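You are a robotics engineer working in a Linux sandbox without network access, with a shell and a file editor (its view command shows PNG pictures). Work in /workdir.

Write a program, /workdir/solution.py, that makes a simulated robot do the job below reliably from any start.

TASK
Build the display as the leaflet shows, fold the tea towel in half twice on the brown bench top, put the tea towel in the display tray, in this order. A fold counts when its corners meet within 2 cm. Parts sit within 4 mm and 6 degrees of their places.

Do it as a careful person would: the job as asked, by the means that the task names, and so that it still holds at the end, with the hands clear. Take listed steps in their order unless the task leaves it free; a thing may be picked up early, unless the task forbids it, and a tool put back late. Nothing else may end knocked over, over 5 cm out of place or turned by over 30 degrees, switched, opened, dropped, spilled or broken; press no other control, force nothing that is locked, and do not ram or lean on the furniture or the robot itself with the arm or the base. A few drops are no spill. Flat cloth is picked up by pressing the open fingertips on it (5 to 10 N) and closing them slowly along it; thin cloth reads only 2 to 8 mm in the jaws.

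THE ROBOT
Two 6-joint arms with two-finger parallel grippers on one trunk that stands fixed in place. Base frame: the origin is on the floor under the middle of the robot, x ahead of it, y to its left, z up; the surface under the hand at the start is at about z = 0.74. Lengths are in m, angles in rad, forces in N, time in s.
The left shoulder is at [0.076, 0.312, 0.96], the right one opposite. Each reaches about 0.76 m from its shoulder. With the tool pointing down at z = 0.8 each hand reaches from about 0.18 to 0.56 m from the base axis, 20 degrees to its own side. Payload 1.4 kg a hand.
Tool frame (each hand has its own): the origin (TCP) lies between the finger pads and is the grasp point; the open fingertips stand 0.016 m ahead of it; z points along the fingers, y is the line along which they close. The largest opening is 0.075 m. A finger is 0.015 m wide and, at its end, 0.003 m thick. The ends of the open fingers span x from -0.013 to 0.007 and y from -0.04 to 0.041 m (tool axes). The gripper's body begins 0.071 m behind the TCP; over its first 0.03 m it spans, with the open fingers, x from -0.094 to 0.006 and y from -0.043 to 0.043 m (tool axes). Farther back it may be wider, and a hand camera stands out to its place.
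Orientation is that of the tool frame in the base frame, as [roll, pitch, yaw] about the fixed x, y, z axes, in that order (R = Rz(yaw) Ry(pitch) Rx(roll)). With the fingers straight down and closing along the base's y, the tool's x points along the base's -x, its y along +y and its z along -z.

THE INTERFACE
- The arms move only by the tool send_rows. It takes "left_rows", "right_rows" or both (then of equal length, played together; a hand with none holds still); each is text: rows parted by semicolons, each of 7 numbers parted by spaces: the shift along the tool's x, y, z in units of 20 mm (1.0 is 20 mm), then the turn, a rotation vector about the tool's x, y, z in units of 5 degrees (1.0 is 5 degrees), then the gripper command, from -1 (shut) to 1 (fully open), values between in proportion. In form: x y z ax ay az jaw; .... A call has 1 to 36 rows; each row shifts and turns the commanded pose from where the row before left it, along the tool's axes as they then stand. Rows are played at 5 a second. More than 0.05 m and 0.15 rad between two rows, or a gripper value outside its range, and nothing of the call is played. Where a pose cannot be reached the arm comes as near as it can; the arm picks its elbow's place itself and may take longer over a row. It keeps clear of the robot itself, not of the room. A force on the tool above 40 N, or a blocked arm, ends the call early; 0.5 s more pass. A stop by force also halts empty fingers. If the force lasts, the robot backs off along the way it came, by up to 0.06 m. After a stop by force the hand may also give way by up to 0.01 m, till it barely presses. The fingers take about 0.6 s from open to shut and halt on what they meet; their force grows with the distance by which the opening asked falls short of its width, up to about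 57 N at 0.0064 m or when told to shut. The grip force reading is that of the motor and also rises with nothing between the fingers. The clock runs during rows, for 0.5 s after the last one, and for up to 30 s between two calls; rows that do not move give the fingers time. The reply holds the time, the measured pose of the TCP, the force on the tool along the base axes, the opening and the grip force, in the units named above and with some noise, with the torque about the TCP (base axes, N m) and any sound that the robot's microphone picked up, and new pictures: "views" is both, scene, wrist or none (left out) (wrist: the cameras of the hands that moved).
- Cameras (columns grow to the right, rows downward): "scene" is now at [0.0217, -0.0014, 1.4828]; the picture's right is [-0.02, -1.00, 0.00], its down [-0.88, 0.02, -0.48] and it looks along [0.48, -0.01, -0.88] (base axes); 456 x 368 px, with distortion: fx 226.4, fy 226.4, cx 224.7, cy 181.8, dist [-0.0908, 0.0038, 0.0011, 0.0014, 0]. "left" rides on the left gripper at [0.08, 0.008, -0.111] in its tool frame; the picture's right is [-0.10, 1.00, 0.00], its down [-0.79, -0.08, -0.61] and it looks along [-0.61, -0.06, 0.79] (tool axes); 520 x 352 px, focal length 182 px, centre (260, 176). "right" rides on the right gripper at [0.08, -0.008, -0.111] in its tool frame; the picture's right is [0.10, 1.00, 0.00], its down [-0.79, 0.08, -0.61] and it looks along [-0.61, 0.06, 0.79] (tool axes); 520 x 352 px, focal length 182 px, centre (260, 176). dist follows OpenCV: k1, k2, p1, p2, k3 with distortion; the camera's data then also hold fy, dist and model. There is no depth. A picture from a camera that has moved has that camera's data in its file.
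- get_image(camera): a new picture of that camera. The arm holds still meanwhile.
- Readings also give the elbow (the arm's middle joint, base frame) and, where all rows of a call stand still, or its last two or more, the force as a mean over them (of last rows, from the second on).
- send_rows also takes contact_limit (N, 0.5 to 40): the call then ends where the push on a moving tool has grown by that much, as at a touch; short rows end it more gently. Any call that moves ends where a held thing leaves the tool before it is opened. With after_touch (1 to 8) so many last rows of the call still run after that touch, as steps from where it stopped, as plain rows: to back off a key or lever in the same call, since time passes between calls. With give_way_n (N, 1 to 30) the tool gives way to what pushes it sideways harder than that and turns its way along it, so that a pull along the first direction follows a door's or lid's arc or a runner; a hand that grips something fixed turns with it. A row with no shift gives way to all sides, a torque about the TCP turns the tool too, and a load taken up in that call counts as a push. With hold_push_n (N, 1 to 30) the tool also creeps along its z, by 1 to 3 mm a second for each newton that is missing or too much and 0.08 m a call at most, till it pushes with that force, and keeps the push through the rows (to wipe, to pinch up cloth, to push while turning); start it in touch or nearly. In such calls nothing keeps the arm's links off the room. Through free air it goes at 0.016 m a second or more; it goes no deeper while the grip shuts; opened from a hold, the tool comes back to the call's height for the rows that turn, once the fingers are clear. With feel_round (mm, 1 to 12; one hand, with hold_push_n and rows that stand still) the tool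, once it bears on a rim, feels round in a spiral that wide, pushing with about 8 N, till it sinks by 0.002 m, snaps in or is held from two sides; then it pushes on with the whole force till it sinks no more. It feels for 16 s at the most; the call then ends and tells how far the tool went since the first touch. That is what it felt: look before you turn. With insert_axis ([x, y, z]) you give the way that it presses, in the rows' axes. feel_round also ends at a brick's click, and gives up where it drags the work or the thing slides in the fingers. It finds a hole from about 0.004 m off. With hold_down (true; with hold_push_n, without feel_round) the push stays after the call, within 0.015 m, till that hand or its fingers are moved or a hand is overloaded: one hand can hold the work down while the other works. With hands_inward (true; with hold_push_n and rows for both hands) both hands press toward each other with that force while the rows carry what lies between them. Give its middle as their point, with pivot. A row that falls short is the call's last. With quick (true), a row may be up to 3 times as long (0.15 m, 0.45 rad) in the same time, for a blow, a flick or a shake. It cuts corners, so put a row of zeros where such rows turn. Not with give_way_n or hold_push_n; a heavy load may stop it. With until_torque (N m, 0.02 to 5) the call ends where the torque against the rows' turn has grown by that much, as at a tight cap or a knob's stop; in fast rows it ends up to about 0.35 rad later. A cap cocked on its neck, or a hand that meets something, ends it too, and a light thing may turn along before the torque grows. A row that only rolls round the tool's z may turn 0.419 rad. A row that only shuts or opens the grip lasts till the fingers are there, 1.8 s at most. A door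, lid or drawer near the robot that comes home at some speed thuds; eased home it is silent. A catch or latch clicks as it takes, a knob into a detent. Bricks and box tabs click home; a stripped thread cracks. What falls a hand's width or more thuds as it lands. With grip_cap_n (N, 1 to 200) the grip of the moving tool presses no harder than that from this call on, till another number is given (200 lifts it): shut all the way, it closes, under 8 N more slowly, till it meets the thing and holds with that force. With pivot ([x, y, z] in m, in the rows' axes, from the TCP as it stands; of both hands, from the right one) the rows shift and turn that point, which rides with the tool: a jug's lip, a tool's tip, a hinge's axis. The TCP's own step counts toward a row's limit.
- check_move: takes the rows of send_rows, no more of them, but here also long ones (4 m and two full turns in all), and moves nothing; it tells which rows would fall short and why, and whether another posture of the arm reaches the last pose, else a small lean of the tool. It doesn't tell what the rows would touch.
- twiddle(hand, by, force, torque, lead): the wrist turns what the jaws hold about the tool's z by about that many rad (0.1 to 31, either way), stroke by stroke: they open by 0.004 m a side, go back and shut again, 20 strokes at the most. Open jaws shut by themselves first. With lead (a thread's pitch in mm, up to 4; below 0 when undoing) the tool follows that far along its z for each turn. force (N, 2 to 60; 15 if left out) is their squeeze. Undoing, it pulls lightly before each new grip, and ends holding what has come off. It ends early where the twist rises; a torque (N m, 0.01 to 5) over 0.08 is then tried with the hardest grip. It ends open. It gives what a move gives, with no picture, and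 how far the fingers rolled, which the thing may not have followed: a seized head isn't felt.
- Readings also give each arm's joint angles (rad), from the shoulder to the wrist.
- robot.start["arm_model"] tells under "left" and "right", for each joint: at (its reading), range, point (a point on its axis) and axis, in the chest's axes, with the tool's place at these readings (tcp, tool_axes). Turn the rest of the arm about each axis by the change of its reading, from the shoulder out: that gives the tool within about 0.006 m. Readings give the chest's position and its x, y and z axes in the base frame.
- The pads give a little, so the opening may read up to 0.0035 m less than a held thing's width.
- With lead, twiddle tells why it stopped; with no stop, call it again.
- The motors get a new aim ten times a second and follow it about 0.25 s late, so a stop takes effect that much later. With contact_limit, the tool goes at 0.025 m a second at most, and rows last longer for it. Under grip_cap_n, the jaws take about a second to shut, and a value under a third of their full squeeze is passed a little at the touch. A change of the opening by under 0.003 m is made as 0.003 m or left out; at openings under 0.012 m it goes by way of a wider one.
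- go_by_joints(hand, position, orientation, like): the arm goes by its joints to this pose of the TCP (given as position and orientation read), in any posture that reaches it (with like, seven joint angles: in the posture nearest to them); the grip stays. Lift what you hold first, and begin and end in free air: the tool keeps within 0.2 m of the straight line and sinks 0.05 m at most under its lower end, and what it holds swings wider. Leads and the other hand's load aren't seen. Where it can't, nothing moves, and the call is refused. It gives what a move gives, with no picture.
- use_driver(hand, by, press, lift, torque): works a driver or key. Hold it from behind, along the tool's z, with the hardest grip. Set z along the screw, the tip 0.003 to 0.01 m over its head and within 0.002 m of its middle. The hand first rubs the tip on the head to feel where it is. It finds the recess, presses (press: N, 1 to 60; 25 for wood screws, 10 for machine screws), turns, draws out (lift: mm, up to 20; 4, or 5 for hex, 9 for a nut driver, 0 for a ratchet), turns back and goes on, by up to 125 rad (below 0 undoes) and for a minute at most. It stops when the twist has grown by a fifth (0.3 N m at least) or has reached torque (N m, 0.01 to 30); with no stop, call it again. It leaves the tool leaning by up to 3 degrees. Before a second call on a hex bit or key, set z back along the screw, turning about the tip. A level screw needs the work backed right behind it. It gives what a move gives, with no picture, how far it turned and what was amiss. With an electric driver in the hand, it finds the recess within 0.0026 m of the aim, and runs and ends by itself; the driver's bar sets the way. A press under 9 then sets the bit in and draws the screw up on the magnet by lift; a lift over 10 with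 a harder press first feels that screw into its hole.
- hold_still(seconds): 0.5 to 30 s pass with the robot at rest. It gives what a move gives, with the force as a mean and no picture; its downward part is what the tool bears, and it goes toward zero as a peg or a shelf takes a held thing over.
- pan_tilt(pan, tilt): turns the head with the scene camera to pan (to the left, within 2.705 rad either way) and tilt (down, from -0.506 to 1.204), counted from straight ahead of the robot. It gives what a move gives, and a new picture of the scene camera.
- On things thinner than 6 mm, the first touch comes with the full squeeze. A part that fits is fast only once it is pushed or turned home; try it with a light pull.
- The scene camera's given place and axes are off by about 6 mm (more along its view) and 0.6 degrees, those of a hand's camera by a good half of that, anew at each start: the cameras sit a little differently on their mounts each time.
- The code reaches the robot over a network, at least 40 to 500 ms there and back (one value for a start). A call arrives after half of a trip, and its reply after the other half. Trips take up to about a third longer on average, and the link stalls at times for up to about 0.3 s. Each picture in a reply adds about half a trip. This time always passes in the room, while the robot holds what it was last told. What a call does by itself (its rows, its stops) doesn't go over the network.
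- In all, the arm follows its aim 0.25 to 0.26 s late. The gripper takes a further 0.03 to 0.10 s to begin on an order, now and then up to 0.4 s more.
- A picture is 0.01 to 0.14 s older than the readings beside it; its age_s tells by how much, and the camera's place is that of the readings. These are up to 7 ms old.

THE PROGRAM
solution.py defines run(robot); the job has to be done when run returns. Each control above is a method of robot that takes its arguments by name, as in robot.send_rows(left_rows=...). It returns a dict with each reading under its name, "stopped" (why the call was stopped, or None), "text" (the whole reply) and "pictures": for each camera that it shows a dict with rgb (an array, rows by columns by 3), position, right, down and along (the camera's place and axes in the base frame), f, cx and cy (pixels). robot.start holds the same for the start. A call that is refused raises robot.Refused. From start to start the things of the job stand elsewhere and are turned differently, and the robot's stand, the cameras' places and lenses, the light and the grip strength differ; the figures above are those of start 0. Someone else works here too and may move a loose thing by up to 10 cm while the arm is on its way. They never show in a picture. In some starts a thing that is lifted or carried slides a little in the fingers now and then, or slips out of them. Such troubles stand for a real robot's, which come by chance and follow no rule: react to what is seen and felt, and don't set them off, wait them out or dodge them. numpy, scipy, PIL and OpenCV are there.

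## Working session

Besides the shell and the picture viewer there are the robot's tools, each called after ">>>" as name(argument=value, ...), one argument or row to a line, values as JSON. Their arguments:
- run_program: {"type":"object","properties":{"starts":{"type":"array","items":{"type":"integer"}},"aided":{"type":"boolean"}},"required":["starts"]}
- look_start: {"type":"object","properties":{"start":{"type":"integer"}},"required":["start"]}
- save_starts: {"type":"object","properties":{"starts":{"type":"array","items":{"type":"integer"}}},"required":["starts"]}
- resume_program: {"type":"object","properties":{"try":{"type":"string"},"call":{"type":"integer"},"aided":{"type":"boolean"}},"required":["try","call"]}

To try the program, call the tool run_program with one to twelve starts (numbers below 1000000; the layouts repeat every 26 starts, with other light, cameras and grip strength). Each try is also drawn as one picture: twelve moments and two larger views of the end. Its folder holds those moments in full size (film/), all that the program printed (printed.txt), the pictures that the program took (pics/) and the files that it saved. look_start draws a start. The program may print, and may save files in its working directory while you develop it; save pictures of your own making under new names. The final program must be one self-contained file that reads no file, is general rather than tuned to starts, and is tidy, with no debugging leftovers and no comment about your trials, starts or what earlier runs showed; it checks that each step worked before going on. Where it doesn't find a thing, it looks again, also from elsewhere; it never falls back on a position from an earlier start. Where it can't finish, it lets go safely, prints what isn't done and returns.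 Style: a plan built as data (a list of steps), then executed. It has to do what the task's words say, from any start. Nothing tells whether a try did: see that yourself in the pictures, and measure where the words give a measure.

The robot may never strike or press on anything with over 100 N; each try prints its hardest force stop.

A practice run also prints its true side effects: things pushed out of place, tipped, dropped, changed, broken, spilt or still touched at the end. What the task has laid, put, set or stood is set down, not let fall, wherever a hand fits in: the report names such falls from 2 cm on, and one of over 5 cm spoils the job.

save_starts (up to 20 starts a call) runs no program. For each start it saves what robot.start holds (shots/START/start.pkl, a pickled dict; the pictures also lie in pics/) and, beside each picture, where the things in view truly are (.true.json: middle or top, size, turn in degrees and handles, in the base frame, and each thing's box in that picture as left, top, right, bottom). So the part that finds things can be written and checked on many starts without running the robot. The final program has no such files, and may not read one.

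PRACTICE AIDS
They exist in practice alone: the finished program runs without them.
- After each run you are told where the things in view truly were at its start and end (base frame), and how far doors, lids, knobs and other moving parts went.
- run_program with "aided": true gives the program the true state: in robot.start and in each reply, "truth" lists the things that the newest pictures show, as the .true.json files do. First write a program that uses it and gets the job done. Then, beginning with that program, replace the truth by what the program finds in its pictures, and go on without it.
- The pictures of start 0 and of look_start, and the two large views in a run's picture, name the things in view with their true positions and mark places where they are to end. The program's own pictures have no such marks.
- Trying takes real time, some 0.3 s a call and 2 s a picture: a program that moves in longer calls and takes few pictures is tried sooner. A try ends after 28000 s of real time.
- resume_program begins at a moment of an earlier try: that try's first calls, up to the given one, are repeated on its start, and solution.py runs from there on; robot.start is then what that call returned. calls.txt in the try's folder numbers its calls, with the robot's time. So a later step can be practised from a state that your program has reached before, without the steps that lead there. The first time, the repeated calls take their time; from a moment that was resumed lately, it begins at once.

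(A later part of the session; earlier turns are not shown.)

```bash
cd /workdir && cat src/k_survey.py src/l_grasps.py src/m_hands.py
```

```text
CALIBRATION_VIEWS = [(0.3, 0, 0.6), (0.27, 0.9, 0.35), (0.27, 0, -0.15), (0.27, -0.9, 0.35), (0.24, 0, 0.2)]
BLOCK_PLACES = (0.05, -0.06, -0.015)


class Surveyor(Mover):
    """Looks for things and keeps track of them."""

    def look(self, camera, things):
        """Takes a picture and returns those of the things that it confirms."""
        view = self.world.picture(camera)
        return [thing for thing in things if self.world.see(view, thing)]

    def calibrate_cameras(self):
        self.rig.set_jaws({side: OPENING for side in SIDE})
        for side in SIDE:
            self.park(side)
            for turn in (0.3, -0.6, 0.9, None):
                if self.world.sight_fingertips(side):
                    break
                if turn is None:
                    raise Trouble(f"the {side} fingertips cannot be made out")
                self.go(side, self.arm[side].tool @ pose(R=rx(turn * 0.5) @ ry(0.1)))

    def fill_block(self, view):
        """Tells the block's ends apart by the hoop, and puts the hoop and the posts in their holes."""
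        world, block = self.world, self.world.block
        scores = [rate(view, HOOP, block.T @ pose([s * BLOCK_PLACES[0], 0, 0.004]), np.zeros((1, 6)), [], 1.2)[0]
                  for s in (1, -1)]
        if scores[1] > scores[0]:
            block.reset(None, block.T @ pose(R=rz(np.pi)), STANDING)
        for thing, x in zip([world.hoop, *world.posts], BLOCK_PLACES):
            thing.put(block, block.T @ pose([x, 0, 0.004]), SEATED, SEATED)

    def find_missing(self, view):
        world = self.world
        if world.towel is None and not world.find_towel(view):
            return
        middle = world.towel.middle
        if not world.leaflet.known:
            behind = lattice((0.28, 0.46), (-0.08, 0.08), (0.133, 0.133), (3, 3, 1)) + middle
            world.find(view, world.leaflet, middle, 1.0, seeds=behind)
        for thing in (world.tray, world.block, world.sign, world.label):
            if not thing.known and world.find(view, thing, middle, 0.72) and thing is world.block:
                self.fill_block(view)
        if world.tray.known:
            world.orient_tray(view)

    def missing(self):
        return [thing.name for thing in self.world.things[1:] if not thing.known] + ["towel"] * (self.world.towel is None)

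    def survey(self):
        """Finds everything with the head, or else with the hands' cameras."""
        world = self.world
        for pan in (0.0, 0.3, -0.3):
            self.find_missing(world.turn_head(pan, 1.1))
            if not self.missing():
                break
        if pan:
            world.turn_head(0.0, 1.1)
        for side in SIDE:
            for y in (0.45, 0.25) if self.missing() else ():
                for T in self.viewpoints(side, np.array([0.45, -SIDE[side] * y, BENCH_Z]), [(0.42, 0, 0.3)]):
                    self.go(side, T)
                    self.find_missing(world.picture(side))
        if self.missing():
            raise Trouble("not found: " + ", ".join(self.missing()))

    def calibrate_arm(self, side):
        """Looks at the things on one side from several postures, which shows the joints' offsets."""
        world = self.world
        things = [world.tray] if side == "right" else [world.block, world.sign, world.label, world.hoop, *world.posts]
        target = np.mean([thing.middle for thing in things[:4]], 0)
        good = 0
        for T in self.viewpoints(side, target, CALIBRATION_VIEWS):
            self.go(side, T)
            view = world.picture(side)
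            seen = [thing for thing in things if world.see(view, thing)]
            good += bool(seen)
            if world.tray in seen:
                world.orient_tray(view)
        if good < 2:
            raise Trouble(f"the {side} camera recognises too little")

    def confirm(self, camera, thing):
        """Makes sure in a new picture that a thing is where it is believed, or finds it close by."""
        world, view = self.world, self.world.picture(camera)
        hosts = [thing]
        while isinstance(hosts[0].parent, Thing):
            hosts.insert(0, hosts[0].parent)
        seen = [world.see(view, host) for host in hosts]
        if seen[0] is False and hosts[0].parent is None and not seen[-1]:
            before = hosts[0].T
            if world.find(view, hosts[0], hosts[0].middle, 0.16):
                if hosts[0] is not world.tray and hosts[0].T[:3, 0] @ before[:3, 0] < 0:
                    hosts[0].put(None, hosts[0].T @ pose(R=rz(np.pi)), STANDING, STANDING)
                seen = [world.see(view, host) for host in hosts]
        if seen[-1] is False:
            raise Trouble(f"the {thing.name} is not where it was")

    def locate(self, thing):
        """Makes sure with the head's camera, or else with a hand's, where a thing is."""
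        try:
            self.confirm("scene", thing)
        except Trouble:
            side = "left" if thing.middle[1] > -0.1 else "right"
            self.make_way(OTHER[side], thing.middle)
            for T in islice(self.viewpoints(side, thing.middle, CALIBRATION_VIEWS), 1):
                self.go(side, T)
            self.confirm(side, thing)


PAD = 0.011
X_AXIS, Y_AXIS = np.eye(3)[:2]


class Grasp:
    """A way to hold a shape: the tool's pose in the shape's frame, the width held, and how awkward it is."""

    def __init__(self, T, width, cost=0.0):
        self.T, self.width, self.cost = T, width, cost
        self.aim, self.opening = T, min(OPENING, width + 0.026)

    def askew(self, angle):
        """This grasp begun at an angle, for a thing that turns into it as the fingers shut."""
        grasp = Grasp(self.T, self.width, self.cost + 1.5 + abs(angle))
        grasp.aim, grasp.opening = pose(R=rz(angle)) @ self.T, 0.06
        return grasp


def fan(point, closing, approach, tilts, width, cost):
    """Grasps with the pads at a point and the camera to either side, tilted (degrees) about the closing line."""
    out = []
    for y in (closing, -closing):
        for tilt in np.radians(tilts):
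            z = rot(-y * tilt) @ approach
            T = pose(point - z * PAD, np.column_stack([np.cross(y, z), y, z]))
            out.append(Grasp(T, width, cost + 0.3 * (tilt - 0.05) ** 2))
    return out


def board_grasps(thickness, height, aside):
    """Across a board's faces from above, and across its height for when it lies flat."""
    out = [g for x in (0, -aside, aside)
           for g in fan((x, 0, height - 0.016), Y_AXIS, -UP, range(-45, 76, 15), thickness, 0.5 * bool(x))]
    return out + [g for x in (-aside, aside) for s in (-1, 1)
                  for g in fan((x, s * (thickness / 2 - 0.008), height / 2), UP, s * Y_AXIS, range(-30, 46, 15), height, 1.0)]


def all_grasps():
    label = board_grasps(0.012, 0.046, 0.022) + fan((0, 0, 0.03), X_AXIS, -UP, range(-30, 76, 15), 0.07, 2.0)
    post = [g for a in np.arange(12) * np.pi / 12 for z, tilts in ((0.097, (0, 30, 50, 70, 90, -90)), (0.06, (-55,)))
            for g in fan((0, 0, z), rz(a) @ X_AXIS, -UP, tilts, 2 * DOWEL, 0.0)]
    hoop = fan((0, 0, 0.057), X_AXIS, -UP, range(-90, 91, 15), 0.062, 0.4)
    for a in np.radians(np.arange(-90, 91, 22.5)):
        hoop += fan(UP * 0.057 + ry(a) @ UP * 0.016, Y_AXIS, -ry(a) @ UP, (-20, 0, 20), 0.008, 0.15 * a * a)
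    hoop += [g.askew(angle) for g in hoop if g.cost < 0.3 for angle in (-0.6, -0.35, 0.35, 0.6)]
    grasps = {LABEL: label, SIGN: board_grasps(0.02, 0.05, 0.035), POST: post, HOOP: hoop}
    return {shape: sorted((g for g in some if clearance(placed(PALM, g.T), placed(shape.solids, pose())) > 0.005),
                          key=lambda g: g.cost) for shape, some in grasps.items()}


GRASPS = all_grasps()
TRAY_GRASPS = [g for point, closing, width in
               [((x, y, 0.018), X_AXIS, 0.006) for x in (-0.1145, 0.1145) for y in (-0.08, 0, 0.07)]
               + [((x, -0.159, 0.018), Y_AXIS, 0.006) for x in (-0.05, 0.05)]
               for g in fan(point, closing, -UP, range(-30, 46, 15), width, 0.0)]


GRIPPED = spread(np.array([2.5, 0.4, 2.5]), np.array([1.2, 2.5, 1.2]))
SLIDING = spread(np.array([5, 0.4, 6]), np.array([2, 9, 2]))
LOOSE = 0.012


class Handler(Surveyor):
    """Picks things up, hands them over and sets them down."""

    def holder(self, thing):
        return next((side for side in SIDE if thing in self.held(side)), None)

    def can_hold(self, side, thing, grasp, T, margin=0.007, leaving=False):
        """Whether a hand can come to a thing at T for this grasp, or else leave it there."""
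        G, width = (grasp.T, min(OPENING, grasp.width + LOOSE)) if leaving else (grasp.aim, grasp.opening)
        poses = [drawn_back(T @ G, back) for back in (0, 0.04)]
        if min(self.arm[side].ease(P) for P in poses) < 0.1 * self.care:
            return False
        obstacles = self.obstacles(side, [thing], other_arm=False)
        return all(self.fits(side, P, obstacles, margin, width=width, load=False) for P in poses)

    def can_lift(self, side, T, height):
        return self.arm[side].ease(shifted(T, UP * height)) > 0.03

    def grip(self, side, thing, grasp):
        """Shuts the fingers on a thing, which from then on rides with the hand."""
        arm = self.arm[side]
        self.rig.set_jaws({side: 0.0}, rows=2 + int((grasp.opening - grasp.width) / 0.008))
        if not -0.005 < arm.width - grasp.width < 0.004:
            self.let_go(side, grasp.opening)
            raise Trouble(f"the {side} hand missed the {thing.name}")
        G = grasp.T @ inv(thing.T @ grasp.aim) @ arm.tool
        R = G[:3, :3]
        axis = np.cross(R[:, 1], grasp.T[:3, 1])
        G = pose(G[:3, 3] - grasp.T[:3, 1] * ((G[:3, 3] - grasp.T[:3, 3]) @ grasp.T[:3, 1]), rot(axis) @ R)
        T, pads = arm.tool @ inv(G), apply(arm.tool, UP * PAD)
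        thing.put(arm.hand, T, *(doubt_about(pads, arm.tool[:3, :3], doubt, T) for doubt in (GRIPPED, SLIDING)))
        arm.holding = arm.width

    def open_hand(self, side, opening=OPENING, rows=1):
        for _ in range(3):
            if abs(self.arm[side].width - opening) < 0.004 or self.rig.set_jaws({side: opening}, rows, 4 - rows // 2):
                return

    def let_go(self, side, opening, back=0.05):
        """Opens the fingers and draws the hand away from where it held."""
        arm = self.arm[side]
        self.open_hand(side, opening, 4)
        self.rig.move(side, drawn_back(arm.tool, back), 0.012, free=arm.aim_known)

    def come_to(self, side, thing, grasp):
        """Brings the open fingers round a thing, watching it on the way."""
        arm = self.arm[side]
        self.open_hand(side, grasp.opening)
        for _ in range(3):
            before = thing.T
            self.go(side, self.stand_off(side, before @ grasp.aim, 0.07))
            self.confirm(side, thing)
            if gap(before, thing.T)[0] < 0.015:
                break
        if not self.fits(side, thing.T @ grasp.aim, self.obstacles(side, [thing], False), 0, 0, width=grasp.opening):
            raise Trouble(f"the {thing.name} is not to be had this way")
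        self.rig.move(side, drawn_back(thing.T @ grasp.aim, 0.035), 0.012)
        self.confirm(side, thing)
        self.rig.settle({side: drawn_back(thing.T @ grasp.aim, 0.035)}, 0.0015 if grasp.opening < OPENING else 0.0007)
        self.rig.move(side, thing.T @ grasp.aim, 0.008)
        self.rig.settle({side: thing.T @ grasp.aim}, 0.0015, 2)

    def stand_off(self, side, T, farthest):
        """The pose drawn back along the fingers, as far as there is room."""
        obstacles = self.obstacles(side)
        poses = [drawn_back(T, back) for back in np.arange(farthest, 0.04, -0.01)]
        return next((P for P in poses if self.fits(side, P, obstacles, 0.006)), drawn_back(T, 0.04))

    def pick(self, side, thing, grasp):
        arm, height = self.arm[side], 0.04
        self.make_way(OTHER[side], thing.middle)
        self.come_to(side, thing, grasp)
        self.grip(side, thing, grasp)
        self.rig.move(side, shifted(arm.tool, UP * height), 0.006)
        self.check_hold(side, thing)

    def check_hold(self, side, thing):
        """Makes sure that a thing is still in the fingers, and sees how it sits there."""
        if self.arm[side].width < self.arm[side].holding - 0.004:
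            raise Trouble(f"the {thing.name} has left the fingers")
        self.look(side, [thing])

    def carry_to(self, side, thing, T):
        self.go(side, T @ inv(thing.local))
        self.check_hold(side, thing)

    def set_down(self, side, thing, T):
        arm = self.arm[side]
        self.make_way(OTHER[side], T[:3, 3])
        self.carry_to(side, thing, shifted(T, UP * 0.03))
        self.rig.move(side, shifted(T, UP * 0.008) @ inv(thing.local), 0.008)
        self.rig.settle({side: shifted(T, UP * 0.008) @ inv(thing.local)}, 0.0015, 2)
        self.rig.move(side, shifted(T, -UP * 0.006) @ inv(thing.local), 0.003, free=False)
        T, opening = shifted(T, (thing.T - T)[:3, 3] * (1, 1, 0)), min(OPENING, arm.width + 0.026)
        thing.put(None, T, *(doubt_about(T[:3, 3], np.eye(3), doubt, T) for doubt in (UNEVEN, STANDING + UNEVEN)))
        self.let_go(side, opening)
        self.look(side, [thing])

    def hands_clear(self, given, taken, margin):
        """Whether the right hand can come to, and the left one leave, a thing that both hold in these ways."""
        stages = ((0, given.width, 0, taken.opening), (0, given.opening, 0, taken.width),
                  (0, given.width, 0.035, taken.opening), (0.035, given.opening, 0, taken.width))
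        return all(clearance(hand_solids("left", drawn_back(given.T, a), wa),
                             hand_solids("right", drawn_back(taken.T, b), wb), margin) >= margin for a, wa, b, wb in stages)

    def meeting(self, thing, given, taken):
        """A pose in the air at which a thing can pass from the left hand to the right one, or None."""
        grasps, rated = {"left": given, "right": taken}, []
        for k, R in enumerate(Rotation.random(600, 0).as_matrix()):
            T = pose(np.array([0.34 + 0.04 * (k % 3), 0, 0.88 + 0.04 * (k % 2)]) - R @ thing.shape.middle, R)
            if all(self.arm[side].ease(T @ g.T) > 0.15 * self.care for side, g in grasps.items()):
                rated.append((sum(self.arm[side].comfort(T @ g.T) for side, g in grasps.items()) + 0.1 * R[2, 2], T))
        for _, T in sorted(rated, key=lambda entry: -entry[0])[:6]:
            if all(self.can_hold(side, thing, g, T, 0.025) for side, g in grasps.items()):
                left, right = (self.arm[s].solids(self.arm[s].solve(T @ g.T), g.opening) for s, g in grasps.items())
                if min(clearance(left[-4:], right), clearance(left, right[-4:])) > 0.012 + 0.013 * self.care:
                    return T
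        return None

    def hand_over(self, thing, taken, T):
        """Passes a thing from the left hand to the right one."""
        left = self.arm["left"]
        self.make_way("right", T[:3, 3])
        self.carry_to("left", thing, T)
        opening = min(OPENING, left.width + 0.026)
        self.come_to("right", thing, taken)
        self.grip("right", thing, taken)
        self.let_go("left", opening, 0.06)
        self.check_hold("right", thing)
```

```bash
cd /workdir && cat src/n_display.py; cat t57.py t49.py
```

```text
LABEL_DEPTH, POST_DEPTH, SIGN_DEPTH, HOOP_DEPTH = 0.014, 0.022, 0.02, 0.018
WATCH_VIEWS = [(heading, tilt, aside) for heading in (-0.9, -0.6, -0.3, 0, 0.3, 0.6) for tilt in (1.1, 0.9, 0.7)
               for aside in (-0.5, 0, 0.5)]


# Ways into a tight socket. A part leans so that one corner dips in, slides to the socket's wall and is stood up
# against that. Each way gives that corner and where it first touches (mm along and across), then its stages: the
# lean along and across and the twist (degrees), and the force along, across and up (N).
PEG_WAY = ((0, 6), (0, -4), [(0, 20, 0, 0, 3, -2), (0, 20, 0, 0, 2, -3), (0, 0, 0, 0, 1.2, -3.5)])
WAYS = {
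    POST: PEG_WAY,
    HOOP: PEG_WAY,
    SIGN: ((0, 6), (0, 4), [(0, 20, 0, 0, -2.5, -2), (0, 20, 0, 1.5, -1.2, -2), (0, 20, 0, -1.5, -1.2, -2),
                            (0, 0, 0, 0, -1, -4)]),
    LABEL: ((35, 6), (-4, -4), [(7, 20, 3, 3, 2.5, -2), (7, 20, 3, 3, 0.6, -2), (0, 20, 3, 1.5, 0.3, -2.5),
                                (0, 20, 0, 0, 2, -2), (0, 0, 0, 0, 1.2, -4)]),
}


class Socket:
    """The place of a part: its pose on the thing that takes it, and how deep it goes in there."""

    def __init__(self, host, point, depth):
        self.host, self.local, self.depth = host, pose(np.array(point) - UP * depth), depth
        self.misses = 0

    @property
    def T(self):
        return self.host.T @ self.local


class Entry:
    """One way of a part into its socket: its turn there, and the directions along and across."""

    def __init__(self, socket, shape, turn, along, across):
        self.socket, self.turn, self.axes = socket, pose(R=rz(turn)), np.array([along, across, UP])
        corner, start, stages = WAYS[shape]
        self.corner, self.start = np.array(corner) @ self.axes[:2] / 1000, np.array([*start, 0.0])
        self.leans, self.forces = np.hsplit(np.array(stages, float), 2)

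    @property
    def seat(self):
        return self.socket.T @ self.turn

    def pose(self, lean, at):
        """The part's pose at this lean, with its corner so many mm from the socket's mouth."""
        place = self.corner + UP * self.socket.depth + at @ self.axes / 1000
        R = rot(np.cross(*self.axes[:2]) * np.radians(lean[2])) @ rot(np.cross(UP, np.radians(lean) @ self.axes))
        return self.socket.T @ pose(place, R) @ pose(-self.corner) @ self.turn

    def over(self, height):
        return self.pose(self.leans[0], self.start + UP * height)

    def holds(self, T):
        """Whether a part at T sits in the socket."""
        off = inv(self.seat) @ T
        return np.hypot(*off[:2, 3]) < 0.009 and off[2, 3] < 0.004 and off[2, 2] > np.cos(0.14)

    def reached(self, T):
        """Where the corner is, with the part at T."""
        place = apply(inv(self.socket.T) @ T @ inv(self.turn), self.corner)
        return self.axes @ (place - self.corner - UP * self.socket.depth) * 1000


class Builder(Handler):
    """Moves the tray and fits the parts of the display."""

    def tray_path(self, goal):
        """Poses that slide the tray to a goal, swerving to the right round the towel."""
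        tray, towel = self.world.tray, self.world.towel.corners
        start = on_bench(tray.T)
        poses = line(start, goal, 0.012, 0.06)
        edge = towel[:, 1].min() - 0.02
        over = np.array([max(0, apply(T, TRAY.corners)[:, 1].max() - edge) for T in poses])
        first = shifted(start, -Y_AXIS * over[0])
        return line(start, first, 0.012) + [shifted(T, -Y_AXIS * d) for T, d in zip(poses, over)]

    def move_tray(self, goal):
        tray, arm = self.world.tray, self.arm["right"]
        for _ in range(4):
            self.locate(tray)
            distance, angle = gap(tray.T, goal)
            if distance < 0.02 and angle < 0.1:
                return
            path = self.tray_path(goal)
            for count in (len(path), len(path) * 2 // 3, len(path) // 3):
                poses = [tray.T] + path[:count][::-3]
                rated = [(min(min(arm.ease(T @ g.T) for T in poses), 0.3) - 0.3 * g.cost, g) for g in TRAY_GRASPS]
                grasp = next((g for ease, g in sorted(rated, key=lambda entry: -entry[0])
                              if ease > 0.03 and self.can_hold("right", tray, g, tray.T, 0.008)), None)
                if grasp:
                    self.drag_tray(grasp, goal, count / len(path))
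                    break
        raise Trouble("the tray does not get to its place")

    def drag_tray(self, grasp, goal, share):
        tray, arm = self.world.tray, self.arm["right"]
        self.come_to("right", tray, grasp)
        self.rig.set_jaws({"right": 0.0}, rows=5)
        path, G = self.tray_path(goal), inv(on_bench(tray.T)) @ arm.tool
        if arm.width > 0.002:
            self.rig.follow({"right": [T @ G for T in path[:round(len(path) * share)]]}, free=False)
            tray.put(None, on_bench(arm.tool @ inv(G)), STANDING, STANDING)
        self.let_go("right", grasp.opening, 0.07)
        self.look("right", [tray])

    def building_place(self):
        towel = self.world.towel.corners
        return pose([max(0.36, towel[:, 0].min() + 0.09), towel[:, 1].min() - 0.06 - RAIL_Y, BENCH_Z])

    def entries(self, part, grasp, socket):
        """The entries by which the right hand can bring a part into its socket with this grasp, the best first."""
        arm, count = self.arm["right"], 24 if part.shape is POST else 2
        obstacles = self.obstacles("right", [part], other_arm=False)

        def awkward(turn):
            T = socket.T @ pose(R=rz(turn)) @ grasp.T
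            return -arm.comfort(T) - 0.25 * T[1, 2]

        for turn in sorted(np.arange(count) * 2 * np.pi / count, key=awkward)[:8]:
            if not self.can_hold("right", part, grasp, socket.T @ pose(R=rz(turn)), 0.003, True):
                continue
            if part.shape in (POST, HOOP):
                closing = unit(rz(turn) @ grasp.T[:3, 1] * (1, 1, 0))
                ways = [(np.cross(closing, UP), s * closing) for s in (1, -1)]
            else:
                ways = [(a * X_AXIS, b * Y_AXIS) for a in (1, -1) for b in (1, -1)]
            entries = [Entry(socket, part.shape, turn, *axes) for axes in ways]
            for entry in sorted(entries, key=lambda e: (e.over(0) @ grasp.T)[2, 2] - arm.comfort(e.over(0) @ grasp.T)):
                tools = [entry.pose(lean, -UP * 5) @ grasp.T for lean in np.unique(entry.leans, axis=0)]
                if self.can_lift("right", entry.over(0) @ grasp.T, 0.025) and all(
                        self.fits("right", T, obstacles, 0.004, width=grasp.width, load=False) for T in tools):
                    yield entry

    def holds(self, part, T):
        """The ways in which a part can be picked up from T."""
        sides = [side for side, s in SIDE.items() if s * T[1, 3] < 0.16 or self.care < 0.3]
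        holds = [(side, g) for side in sides for g in GRASPS[part.shape]
                 if self.can_lift(side, T @ g.aim, 0.035) and self.can_hold(side, part, g, T)]
        return sorted(holds, key=lambda hold: hold[1].cost - 2 * min(0.25, self.arm[hold[0]].ease(T @ hold[1].aim)))

    def relay_places(self, part, rest):
        """Free poses between the arms at which a part can be set down and taken up again."""
        near = self.world.towel.corners[:, 0].min() + 0.02 + 0.3 * np.ptp(part.shape.corners, axis=0).max()
        others = [s for thing in self.world.things if thing is not part for s in thing.solids]
        for yaw in np.radians([0, 180, 25, -25, 155, 205, 55, -55, 125, 235, 90, 270]):
            for dx, y in ((0, 0), (0, 0.07), (0, -0.07), (0.06, 0)):
                T = pose([max(0.33, near) + dx, y, BENCH_Z + 0.001], rz(yaw)) @ rest
                if clearance(placed(part.shape.solids, T), others) >= 0.03:
                    yield T

    def way_on(self, part, holds, socket):
        """The best of these holds for getting a part to its socket, and the move that follows it; or None."""
        fitting = cache(lambda grasp: any(self.entries(part, grasp, socket)))
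        for side, grasp in holds:
            if side == "right" and (grasp.cost < 0.3 or part.shape in (POST, HOOP)) and fitting(grasp):
                return side, grasp, (self.insert, part, socket)
        if part.shape in (LABEL, SIGN):
            finals = [g for g in GRASPS[part.shape] if g.cost < 0.3 and fitting(g)]
            places = [T for T in self.relay_places(part, pose()) if any(self.can_hold("right", part, g, T) for g in finals)]
            for side, grasp in holds:
                for T in places:
                    if self.can_hold(side, part, grasp, T, leaving=True) and self.can_lift(side, T @ grasp.T, 0.04):
                        return side, grasp, (self.set_down, side, part, T)
        pairs = [(grasp, final) for side, grasp in holds if side == "left" for final in GRASPS[part.shape]
                 if final.cost < 1.3 and np.linalg.norm((grasp.T - final.T) @ (0, 0, PAD, 1)) > 0.012]
        for margin in (0.015, 0.007):
            for grasp, final in sorted(pairs, key=lambda pair: pair[0].cost + pair[1].cost):
                if fitting(final) and self.hands_clear(grasp, final, margin * max(self.care, 0.4)):
                    T = self.meeting(part, grasp, final)
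                    if T is not None:
                        return "left", grasp, (self.hand_over, part, final, T)
        return None

    def fit(self, part, socket):
        """Brings a part from wherever it is into its socket."""
        for _ in range(14):
            side = self.holder(part)
            if not side:
                self.locate(part)
                if part.parent is socket.host:
                    return
            for self.care in (1.0, 0.5, 0.15):
                holds = [(side, Grasp(inv(part.local), self.arm[side].width))] if side else self.holds(part, part.T)
                way = self.way_on(part, holds, socket)
                if way:
                    break
            else:
                raise Trouble(f"no way to get the {part.name} to its place")
            if side:
                way[2][0](*way[2][1:])
            else:
                self.pick(way[0], part, way[1])
        raise Trouble(f"the {part.name} does not get to its place")

    def watch_poses(self, part, entry):
        """Two poses from which the left camera sees a part over its socket from different sides, the better one last."""
        left, right = self.arm["left"], self.arm["right"]
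        tool, mouth = entry.seat @ inv(part.local), entry.seat[:3, 3] + UP * entry.socket.depth
        busy = [s for P in (shifted(tool, UP * 0.03), tool, drawn_back(tool, 0.04))
                for s in right.solids(right.need(P), right.width + LOOSE)]
        fixed = right.solids(right.q, right.width) + [s for thing in self.world.things if thing is not part for s in thing.solids]
        edges = apply(part.T, part.shape.edges[:, :3])
        marks, rated = edges[edges[:, 2] < part.middle[2]], []
        obstacles, outward = self.obstacles("left") + busy, heading_of(mouth - arm_base("left"))
        for heading, tilt, aside in WATCH_VIEWS:
            poses = (viewpoint(mouth, distance, outward + heading, tilt, aside) for distance in np.arange(0.19, 0.44, 0.04))
            P = next((P for P in poses if self.fits("left", P, obstacles, 0.03)), None)
            if P is None:
                continue
            eye = (P @ left.camera.local)[:3, 3]
            screens = [(s, Q, 0.002) for s, Q in fixed + fingers(P, OPENING)]
            sight = unit(mouth - eye)
            rated.append((0.3 * abs(sight @ right.tool[:3, 1]) + 0.8 * min(-sight[2], 0.45) - 0.1 * abs(aside)
                          - hidden(eye, marks, screens).mean() - 2 * np.linalg.norm(eye - mouth), sight, P))
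        if not rated:
            raise Trouble(f"the left camera gets no view of the {part.name}'s place")
        best = max(rated, key=lambda view: view[0])
        other = max(rated, key=lambda view: view[0] + np.linalg.norm(np.cross(view[1], best[1])))
        return [other[2], best[2]][other is best:]

    def insert(self, part, socket):
        arm, world = self.arm["right"], self.world
        entries = list(islice(self.entries(part, Grasp(inv(part.local), arm.width), socket), 1 + socket.misses % 4))
        entry = entries[socket.misses % 4 % len(entries)]
        display = [thing for thing in world.things if world.tray in (thing, thing.parent)]
        self.make_way("left", socket.T[:3, 3])
        self.open_hand("left")
        self.carry_to("right", part, entry.over(15))
        self.look("right", display)
        for P in self.watch_poses(part, entry):
            self.go("left", P)
            self.look("left", display + [part])
        self.look("right", display + [part])
        home = self.slide_in(part, entry)
        if home:
            world.tray.local = shifted(world.tray.T, (part.T - entry.seat)[:3, 3] * (0.7, 0.7, 0))
            self.rig.move("right", arm.tool, free=False)
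        world.belief.forget(world.tray, STANDING / 3, 1.0)
        world.belief.forget(part, part.play / 3, 1.0)
        if not (home and part in self.look_twice(display + [part]) and entry.holds(part.T)):
            socket.misses += 1
            self.rig.move("right", shifted(arm.tool, UP * (0.015 - entry.reached(part.T)[2] / 1000)), 0.003, free=False)
            return
        if part.shape is HOOP:
            self.rig.move("right", pose(part.T[:3, 3], entry.seat[:3, :3]) @ inv(part.local), turn=0.02, free=False)
        part.put(socket.host, entry.seat, SEATED, SEATED)
        self.let_go("right", arm.width + LOOSE)
        if part not in self.look_twice(display + [part]):
            raise Trouble(f"the {part.name} has not stayed in its place")

    def look_twice(self, things):
        return self.look("right", things) + self.look("left", things)

    def press(self, part, entry, stops):
        """Moves the part through leans, places of its corner and forces there. Returns where the corner gets to."""
        arm, path = self.arm["right"], []
        for lean, at, force in stops:
            T = entry.pose(lean, at)
            corner = apply(T @ inv(entry.turn), entry.corner)
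            path.append(arm.pressing(T @ inv(part.local), corner, entry.socket.T[:3, :3] @ (force @ entry.axes)))
        self.rig.track({"right": path}, free=False)
        return entry.reached(part.T)

    def slide_in(self, part, entry):
        """Feels a part into its socket. Returns whether the hand has gone all the way."""
        lean, force, depth = entry.leans[0], -1.5 * UP, entry.socket.depth * 1000
        kept = np.array([part.shape is LABEL, 1, 1])
        self.rig.move("right", entry.over(6) @ inv(part.local), 0.005)
        self.rig.settle({"right": entry.over(6) @ inv(part.local)}, 0.0015, 2)
        at = self.press(part, entry, [(lean, entry.start + UP * z, force * (z < 0)) for z in (3, 0, -1)])
        for next_lean, next_force in zip(entry.leans, entry.forces):
            count = 3 + int(np.abs(next_lean - lean).max() / 2.5)
            at = self.press(part, entry, [(lean + (next_lean - lean) * k / count, at * kept,
                                           force + (next_force - force) * min(1, k / 3)) for k in range(1, count + 1)])
            lean, force = next_lean, next_force
        for _ in range(4):
            if at[2] < 1 - depth or np.hypot(*at[:2]) > 12:
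                break
            before, at = at, self.press(part, entry, [(lean, at * kept - UP * z, -4 * UP) for z in (1, 2, 3)])
            if at[2] > before[2] - 1.5:
                break
        return at[2] < 4 - depth
from t45 import *
os.environ['RAW']='1'
ims=[];FO=int(os.environ.get('FO',1))
for r in sys.argv[1:]:
    A=load(r);L=[e for e in A if e['notes'] and isinstance(e['notes'][-1],tuple) and e['notes'][-1][0]==FO]
    for e in L:
        f,tag,cr,go=e['notes'][-1];F=inv(cr if tag in ('down','shut',0,1) else go)
        t=[t for t in e['truth'] if t['name']=='tea towel'][0];C=(apply(F,t['own_corners'])*1000).astype(int)
        if e is L[0]: cam='right' if t['own_corners'][0][1]<cr[1,3] else 'left'
        if e['cam']=='left' and tag in eval(os.environ.get('TAGS',"('down','shut',2)")): print(r[4:],'%5s'%tag,*[(apply(F@T,TIPS)*1000).round().astype(int) for h,(T,w) in e['tools'].items()],'|',*C)
    pick=lambda tag,cam:[e for e in L if e['notes'][-1][1]==tag and e['cam']==cam][0]
    ims+=[draw(pick(tag,c),1.05,(160,130,360,300)) for c in (cam,OTHER[cam]) for tag in eval(os.environ.get('PICS',"('shut',0,2)"))]
    e=[e for e in A if e['cam']=='scene' and e['n']>L[-1]['n']][0];t=[t for t in e['truth'] if t['name']=='tea towel'][0];ims.append(rect(e,*t['centre'][:2],0.134,0.157,0.0015))
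cv2.imwrite('v/a.png',grid(ims,7,1))
from t45 import *
ims=[]
for r in sys.argv[1:]:
    L=[e for e in load(r) if e['cam']=='scene' and e['truth'] and e['n']>45 and max(T[2,3] for T,w in e['tools'].values())>1.05]
    for e in L[-5:]:
        t=[t for t in e['truth'] if t['name']=='tea towel']
        if not t: continue
        cx,cy=t[0]['centre'][:2];im=rect(e,cx,cy,0.26,0.26,0.0017)
        for c in e['towel']: cv2.circle(im,(int((cy+.26-c[1])/.0017),int((cx+.26-c[0])/.0017)),4,(255,0,255),1)
        ims.append(im)
cv2.imwrite('v/a.png',grid(ims,5,1))
```

```bash
cd /workdir && ls runs | tail -15; cat t45.py; for r in runs/037*; do echo $r; cat $r/printed.txt | tail -12; done; FO=2 PICS="('down','shut',0)" python3 t57.py 037_start98 037_start83
```

```text
036_start55
036_start59
036_start74
036_start83
036_start98
037_start0
037_start12
037_start18
037_start27
037_start35
037_start45
037_start55
037_start74
037_start83
037_start98
from ov import *
def rect(e,cx,cy,hx,hy,cell=0.0012,z=0.744):
    v=view_of(e);xs=cx-np.arange(-hx,hx,cell);ys=cy-np.arange(-hy,hy,cell)
    P=np.stack(np.meshgrid(xs,ys,[z],indexing='ij'),-1)[:,:,0];uv=v.project(P).astype(np.float32)
    im=cv2.remap(e['rgb'][:,:,::-1],uv,None,cv2.INTER_CUBIC).copy()
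    t=[t for t in e['truth'] if t['name']=='tea towel']
    for k,c in enumerate(t[0]['own_corners'] if t else []): cv2.circle(im,(int((cy+hy-c[1])/cell),int((cx+hx-c[0])/cell)),2,[(0,0,255),(0,255,0),(255,0,0),(0,255,255)][k],-1)
    cv2.putText(im,'%d %s'%(e['n'],e['cam']),(3,12),0,0.45,(0,0,255),1);return im
if __name__=='__main__':
  ims=[]
  for r in sys.argv[1:]:
    L=[e for e in load(r) if e['cam']=='scene' and e['truth']]
    L=[e for e in L if [t for t in e['truth'] if t['name']=='tea towel' and t['lies_open']<0.9]]
    for e in [L[0]]+L[-2:]:
        t=[t for t in e['truth'] if t['name']=='tea towel'][0];ims.append(rect(e,*t['centre'][:2],0.25,0.25))
  cv2.imwrite('v/a.png',grid(ims,3,1))
runs/037_start0
{'stow': '21'}
   2.4 2.4  84 F1 W7 (0,-6) (0,-5) top 18 0.53
 m2 [114 left] [115 left]   2.2 2.2  142 F2 W50 (0,22) (-18,2) (-20,-12) (-38,-32) top 38 0.3
calls 143 sim 329s real 609s
runs/037_start12
{'stow': '21'}
   2.5 2.2  98 F1 W56 (51,24) (1,26) top 19 0.53
calls 99 sim 268s real 432s
runs/037_start18
{'stow': '21'}
   2.4 2.7  99 F1 W11 (7,-8) (7,-8) top 20 0.53
 m-1   4.0 2.4  156 F2 W68 (0,-9) (-26,-20) (-19,-31) (-45,-41) top 27 0.29
calls 157 sim 364s real 689s
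runs/037_start27
{'opening2': 0.06, 'stow': '12'}
 [85 left]   2.3 2.3  98 F1 W9 (8,-3) (7,-2) top 17 0.52
 m-0 [129 left]   2.7 2.5  156 F2 W19 (-5,12) (-5,10) (12,3) (12,1) top 27 0.27
   3.5 23.5  195 S1 W68 (-21,27) (-38,-23) (33,60) (16,9) top 42 0.23
calls 196 sim 389s real 785s
runs/037_start35
{'opening2': 0.06, 'stow': '12'}
   2.5 2.7  80 F1 W29 (2,-18) (24,-15) top 19 0.54
 m1   2.0 2.5  138 F2 W53 (7,2) (-19,-23) (-14,-10) (-40,-35) top 29 0.29
calls 139 sim 327s real 622s
runs/037_start45
{'opening2': 0.06, 'stow': '12'}
   2.5 2.7  97 F1 W7 (7,-2) (1,0) top 14 0.53
 m1   2.0 2.7  154 F2 W21 (-13,-6) (1,2) (-13,-14) (1,-5) top 36 0.26
   3.4 24.3  192 S1 W55 (-14,-17) (-2,25) (-31,-41) (-19,1) top 42 0.23
calls 193 sim 417s real 860s
runs/037_start55
{'stow': '12'}
 [41 right lead [ -1 -24  28  -9  17  35] q [-54  15 125  11  71 -38] time_s: 101.8 left_position: [0.2587, 0.4642, 0.8863] left_orientation: [-3.14, 0.21, -2.542] left_contact_force: [-0.9, -0.4, -0.2] left_ft_torque: [] [44 right lead [ 7 -6  6  1  1 46] q [ -34    9  128   37   91 -115] ] [46 right lead [ 9  2 10 -8 -1 49] q [ -34    9  128   37   91 -117] ] [48 right lead [ 8  3 10 -9 -2 50] q [ -34    9  129   37   91 -117] ] [49 right lead [ 8  4 10 -9 -3 50] q [ -34    9  128   37   91 -117] ] [50 right lead [ 8  4 10 -9 -3 50] q [ -34    9  129   37   91 -117] ] [51 right lead [ 8  4 10 -9 -3 50] q [ -34    9  129   37   91 -117] ] [52 right lead [  8  11  12 -18  -3  50] q [ -33    9  129   37   91 -117] ] [53 right lead [  8  10  12 -19  -3  50] q [ -33    9  129   37   91 -117] ] [54 right lead [  8  10  12 -19  -3  50] q [ -33    9  129   37   91 -117] ] [57 right lead [ 2 -8 -9 17 -1  2] q [ -33    9  129   38   91 -117] ] [60 right lead [  3 -14  -5  19  -3   4] q [-28  17 138  22  92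 -72] ] [62 stopped in row 4 (right hand): the force on the tool passed its limit at 41 N (the readings are from]   2.5 2.3  117 F1 W11 (7,-2) (-9,-2) top 27 0.5
 m-2 [148 left] [149 left]   2.9 2.0 [174 left lead [ 8  1 -8  8  8 -2] q [-62 -20 130  -5  49 -11] ]  176 F2 W70 (-11,-11) (-25,-4) (-24,-45) (-38,-38) top 33 0.29
calls 177 sim 432s real 790s
runs/037_start74
{'stow': '12'}
 [83 left]   2.4 2.4  96 F1 W8 (5,-6) (1,-5) top 17 0.53
 m-0 [127 left]   2.4 2.8  154 F2 W66 (-11,-6) (-66,-2) (40,33) (-14,37) top 45 0.28
calls 155 sim 376s real 680s
runs/037_start83
{'opening2': 0.06, 'stow': '21'}
   2.9 2.9  95 F1 W9 (6,-6) (6,-5) top 16 0.53
 m-1   2.3 3.1  152 F2 W20 (-15,-7) (1,1) (-17,-8) (-1,0) top 35 0.26
   2.9 5.7  192 S2 W23 (5,7) (-15,-9) (22,0) (2,-17) top 29 0.26
   3.4 34.6  231 S1 W61 (-21,-15) (-24,-19) (21,28) (18,25) top 51 0.2
calls 232 sim 464s real 991s
runs/037_start98
{'opening2': 0.06, 'stow': '21'}
   2.7 2.4  82 F1 W11 (6,-6) (8,-6) top 17 0.53
 m2   2.4 4.3  139 F2 W16 (-14,-6) (-4,-3) (-10,-5) (0,-2) top 30 0.27
   4.2 2.1  179 S2 W150 (-26,-66) (-57,-138) (35,55) (4,-16) top 44 0.24
calls 180 sim 416s real 828s
start98  down [ 29 -64  11] [28 61  9] | [-79 119   1] [-89 115   9] [-94 112   3] [-94 114   1]
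start98  shut [ 14 -60  10] [19 60  7] | [-96 114   1] [-71 115  10] [-109  102    3] [-110  104    1]
start98     2 [-128  -66  168] [-134   64  167] | [-147   36    1] [-164  105   76] [-153  -40    1] [-158  -23    1]
start83  down [ 29 -64   8] [30 64 11] | [-84 119   1] [-98 108  10] [-98 108   3] [-98 109   1]
start83  shut [ 12 -58   9] [ 9 54  9] | [-91 112   1] [-90  99   9] [-105   95    3] [-105   98    1]
start83     2 [-130  -61  167] [-132   65  166] | [-111  104    6] [-148   98   70] [-133   87   54] [-134  112   43]
```

View /workdir/v/a.png

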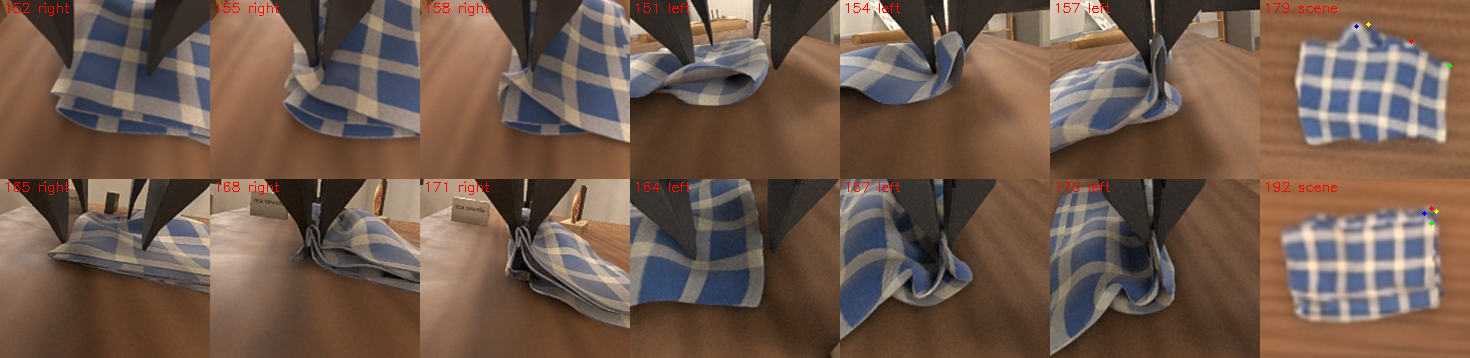

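```bash
cd /workdir && python3 t49.py 037_start12 037_start35 && cp v/a.png v/b.png; FO=1 TAGS="('down',)" python3 t57.py 037_start98 037_start83 037_start45; cp v/b.png v/a.png; cat runs/037_start12/calls.txt | sed -n 50,100p | cut -c1-100 | head -5
```

```text
start98  down [  0 -84   2] [  0 104   5] | [160 110   3] [-156  115    6] [-163  106    1] [153 105   1]
start83  down [  0 -82   4] [  2 103   2] | [155 120   3] [-161  103    6] [-166   97    1] [149 114   1]
start45  down [  1 -86   1] [  1 106   2] | [153 120   3] [-163  114    7] [-165  113    1] [151 114   1]
50 118.5 s send_rows
51 120.5 s send_rows
52 121.6 s send_rows
53 122.8 s send_rows
54 125.2 s send_rows
```

View /workdir/v/a.png

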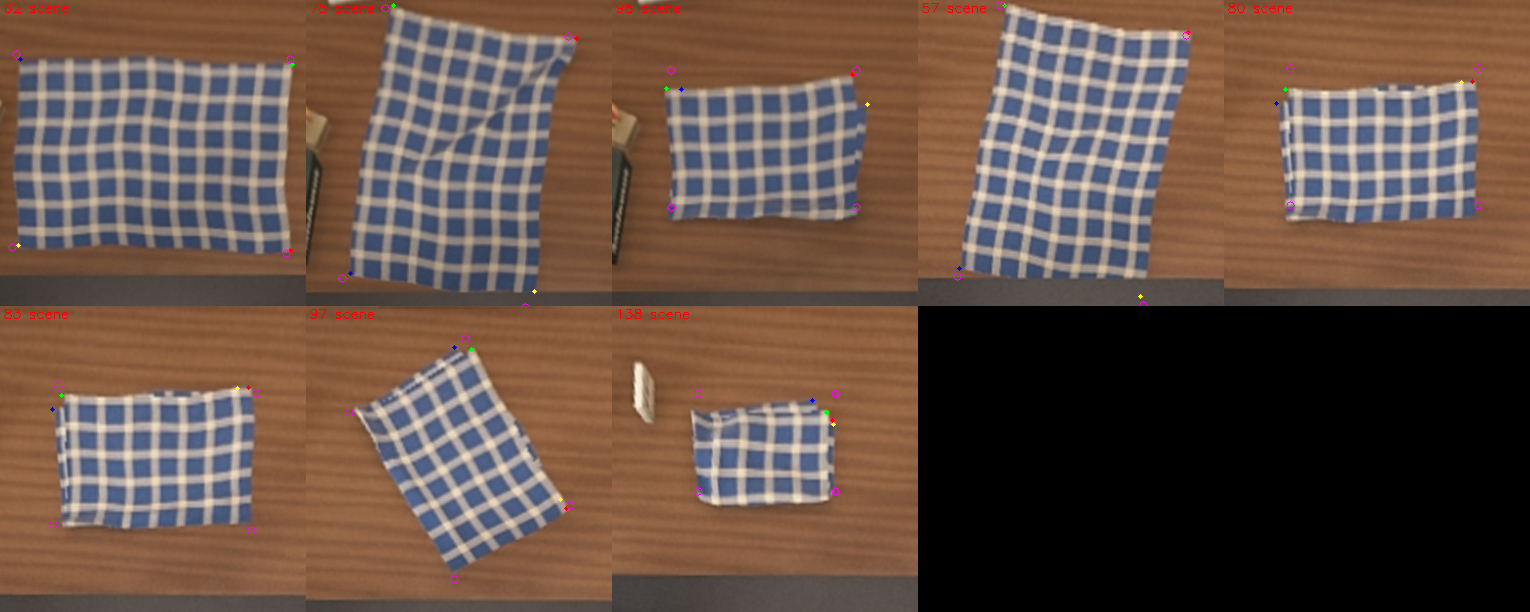

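```bash
cd /workdir && cat t50.py; cat t53.py; ls runs/037_start12 runs/037_start12/film; cat ov.py
```

```text
from ov import *
import solution as S,glob
S.DEV['spy']=None
class U(pickle.Unpickler):
    def persistent_load(s,k): return getattr(S,k,None)
    def find_class(s,m,n): return getattr(S,n) if hasattr(S,n) and m not in('numpy','builtins') and not m.startswith('numpy') else super().find_class(m,n)
def states(run):
    for f in sorted(glob.glob(f'runs/{run}/state_*.pkl'),key=lambda f:int(f.split('_')[-1][:-4])): yield (int(f.split('_')[-1][:-4]),*U(open(f,'rb')).load())
if __name__=='__main__':
  for r in sys.argv[1:]:
    print(r,[(k,job.world.stripes.round(),job.world.towel.size.round(3),job.world.towel.middle[:2].round(3)) for n,job,k in states(r) if k in(2,14)])
from lib import *
from t18 import truth_world
ims=[]
for n in map(int,sys.argv[1:]):
    w,job=truth_world(n);im=np.full((250,330,3),255,np.uint8);px=lambda P:np.rint(np.c_[(0.66-P[:,1])/.004,(1.0-P[:,0])/.004]).astype(np.int32)
    for t in w.things[:6]:
        for s,T in t.solids: cv2.polylines(im,[cv2.convexHull(px(apply(T,s.skin)))],True,(0,0,0),1)
    cv2.polylines(im,[cv2.convexHull(px(w.towel.corners))],True,(255,0,0),1)
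    cv2.circle(im,tuple(map(int,px(w.towel.middle[None])[0])),70,(255,150,150));cv2.line(im,(0,int((1-w.front)/.004)),(330,int((1-w.front)/.004)),(0,0,255))
    cv2.circle(im,(165,250),40,(0,150,0));cv2.putText(im,'%d %s f%.2f'%(n,w.towel.middle[:2].round(2),w.front),(3,12),0,0.45,(0,0,255),1);ims.append(im)
cv2.imwrite('v/a.png',grid(ims,3,1))
runs/037_start12:
calls.txt
film
film.png
log.pkl
pics
printed.txt
solution.py
state_0.pkl
state_14.pkl
state_24.pkl
state_5.pkl
state_59.pkl
state_6.pkl
state_72.pkl

runs/037_start12/film:
00_0s.png
01_12s.png
02_43s.png
03_67s.png
04_80s.png
05_103s.png
06_132s.png
07_145s.png
08_176s.png
09_205s.png
10_258s.png
11_268s.png
"""ov.py RUN cols scale n[:x0,y0,x1,y1]...  (n = call number, or a-b range); no n: list notes. RAW=1: no overlay"""
from lib import *
import os
SH={'leaflet':LEAFLET,'tray':TRAY,'post block':BLOCK,'sign':SIGN,'label':LABEL,'hoop':HOOP,'first post':POST,'second post':POST}
class Cam: pass
def load(run): return pickle.load(open(sorted(glob.glob(f'runs/{run}*/log.pkl'))[0],'rb'))
def view_of(e):
    c=Cam();c.T=e['T'];return View(dict(rgb=e['rgb'],f=e['f'][0],fy=e['f'][1],cx=e['centre'][0]+.5,cy=e['centre'][1]+.5,dist=e['dist']),c)
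def draw(e,scale,crop=None):
    v=view_of(e);im=cv2.resize(e['rgb'][:,:,::-1],None,fx=scale,fy=scale,interpolation=cv2.INTER_CUBIC)
    if not os.environ.get('RAW'):
        for name,T in e['things'].items():
            P,_=SH[name].outline(apply(inv(T),v.T[:3,3]));uv=v.project(apply(T,P))
            for p in np.rint((uv[v.shows(uv)]+.5)*scale-.5).astype(int): cv2.circle(im,tuple(map(int,p)),int(scale>1.9),(0,255,0),-1)
        for pts in (e.get('extra') or []):
            uv=v.project(np.atleast_2d(pts))
            for p in np.rint((uv[v.shows(uv)]+.5)*scale-.5).astype(int): cv2.circle(im,tuple(map(int,p)),1,(0,0,255),-1)
    if e['cam']!='scene': im=im[::-1,::-1]
    if crop: x0,y0,x1,y1=[int(c*scale) for c in crop];im=im[y0:y1,x0:x1]
    im=im.copy();cv2.putText(im,'%d %s'%(e['n'],e['cam']),(3,12),0,0.45,(0,0,255),1);return im
if __name__=='__main__':
    if len(sys.argv)<=3:
        lo,hi=map(int,sys.argv[2].split('-')) if len(sys.argv)>2 else (0,9999)
        for e in load(sys.argv[1]):
            if lo<=e['n']<=hi: print(e['n'],e['cam'][0],'; '.join(e['notes']))
        sys.exit()
    ims=[]
    for run in sys.argv[1].split(','):
        L=load(run)
        for a in sys.argv[4:]:
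            a,*c=a.split(':');crop=list(map(int,c[0].split(','))) if c else None
            if a.startswith('L'): sel=L[-int(a[1:]):][:1]
            else: lo,hi=(list(map(int,a.split('-')))*2)[:2];sel=[e for e in L if lo<=e['n']<=hi]
            ims+=[draw(e,float(sys.argv[3]),crop) for e in sel]
    cv2.imwrite('v/a.png',grid(ims,int(sys.argv[2]),1))
```

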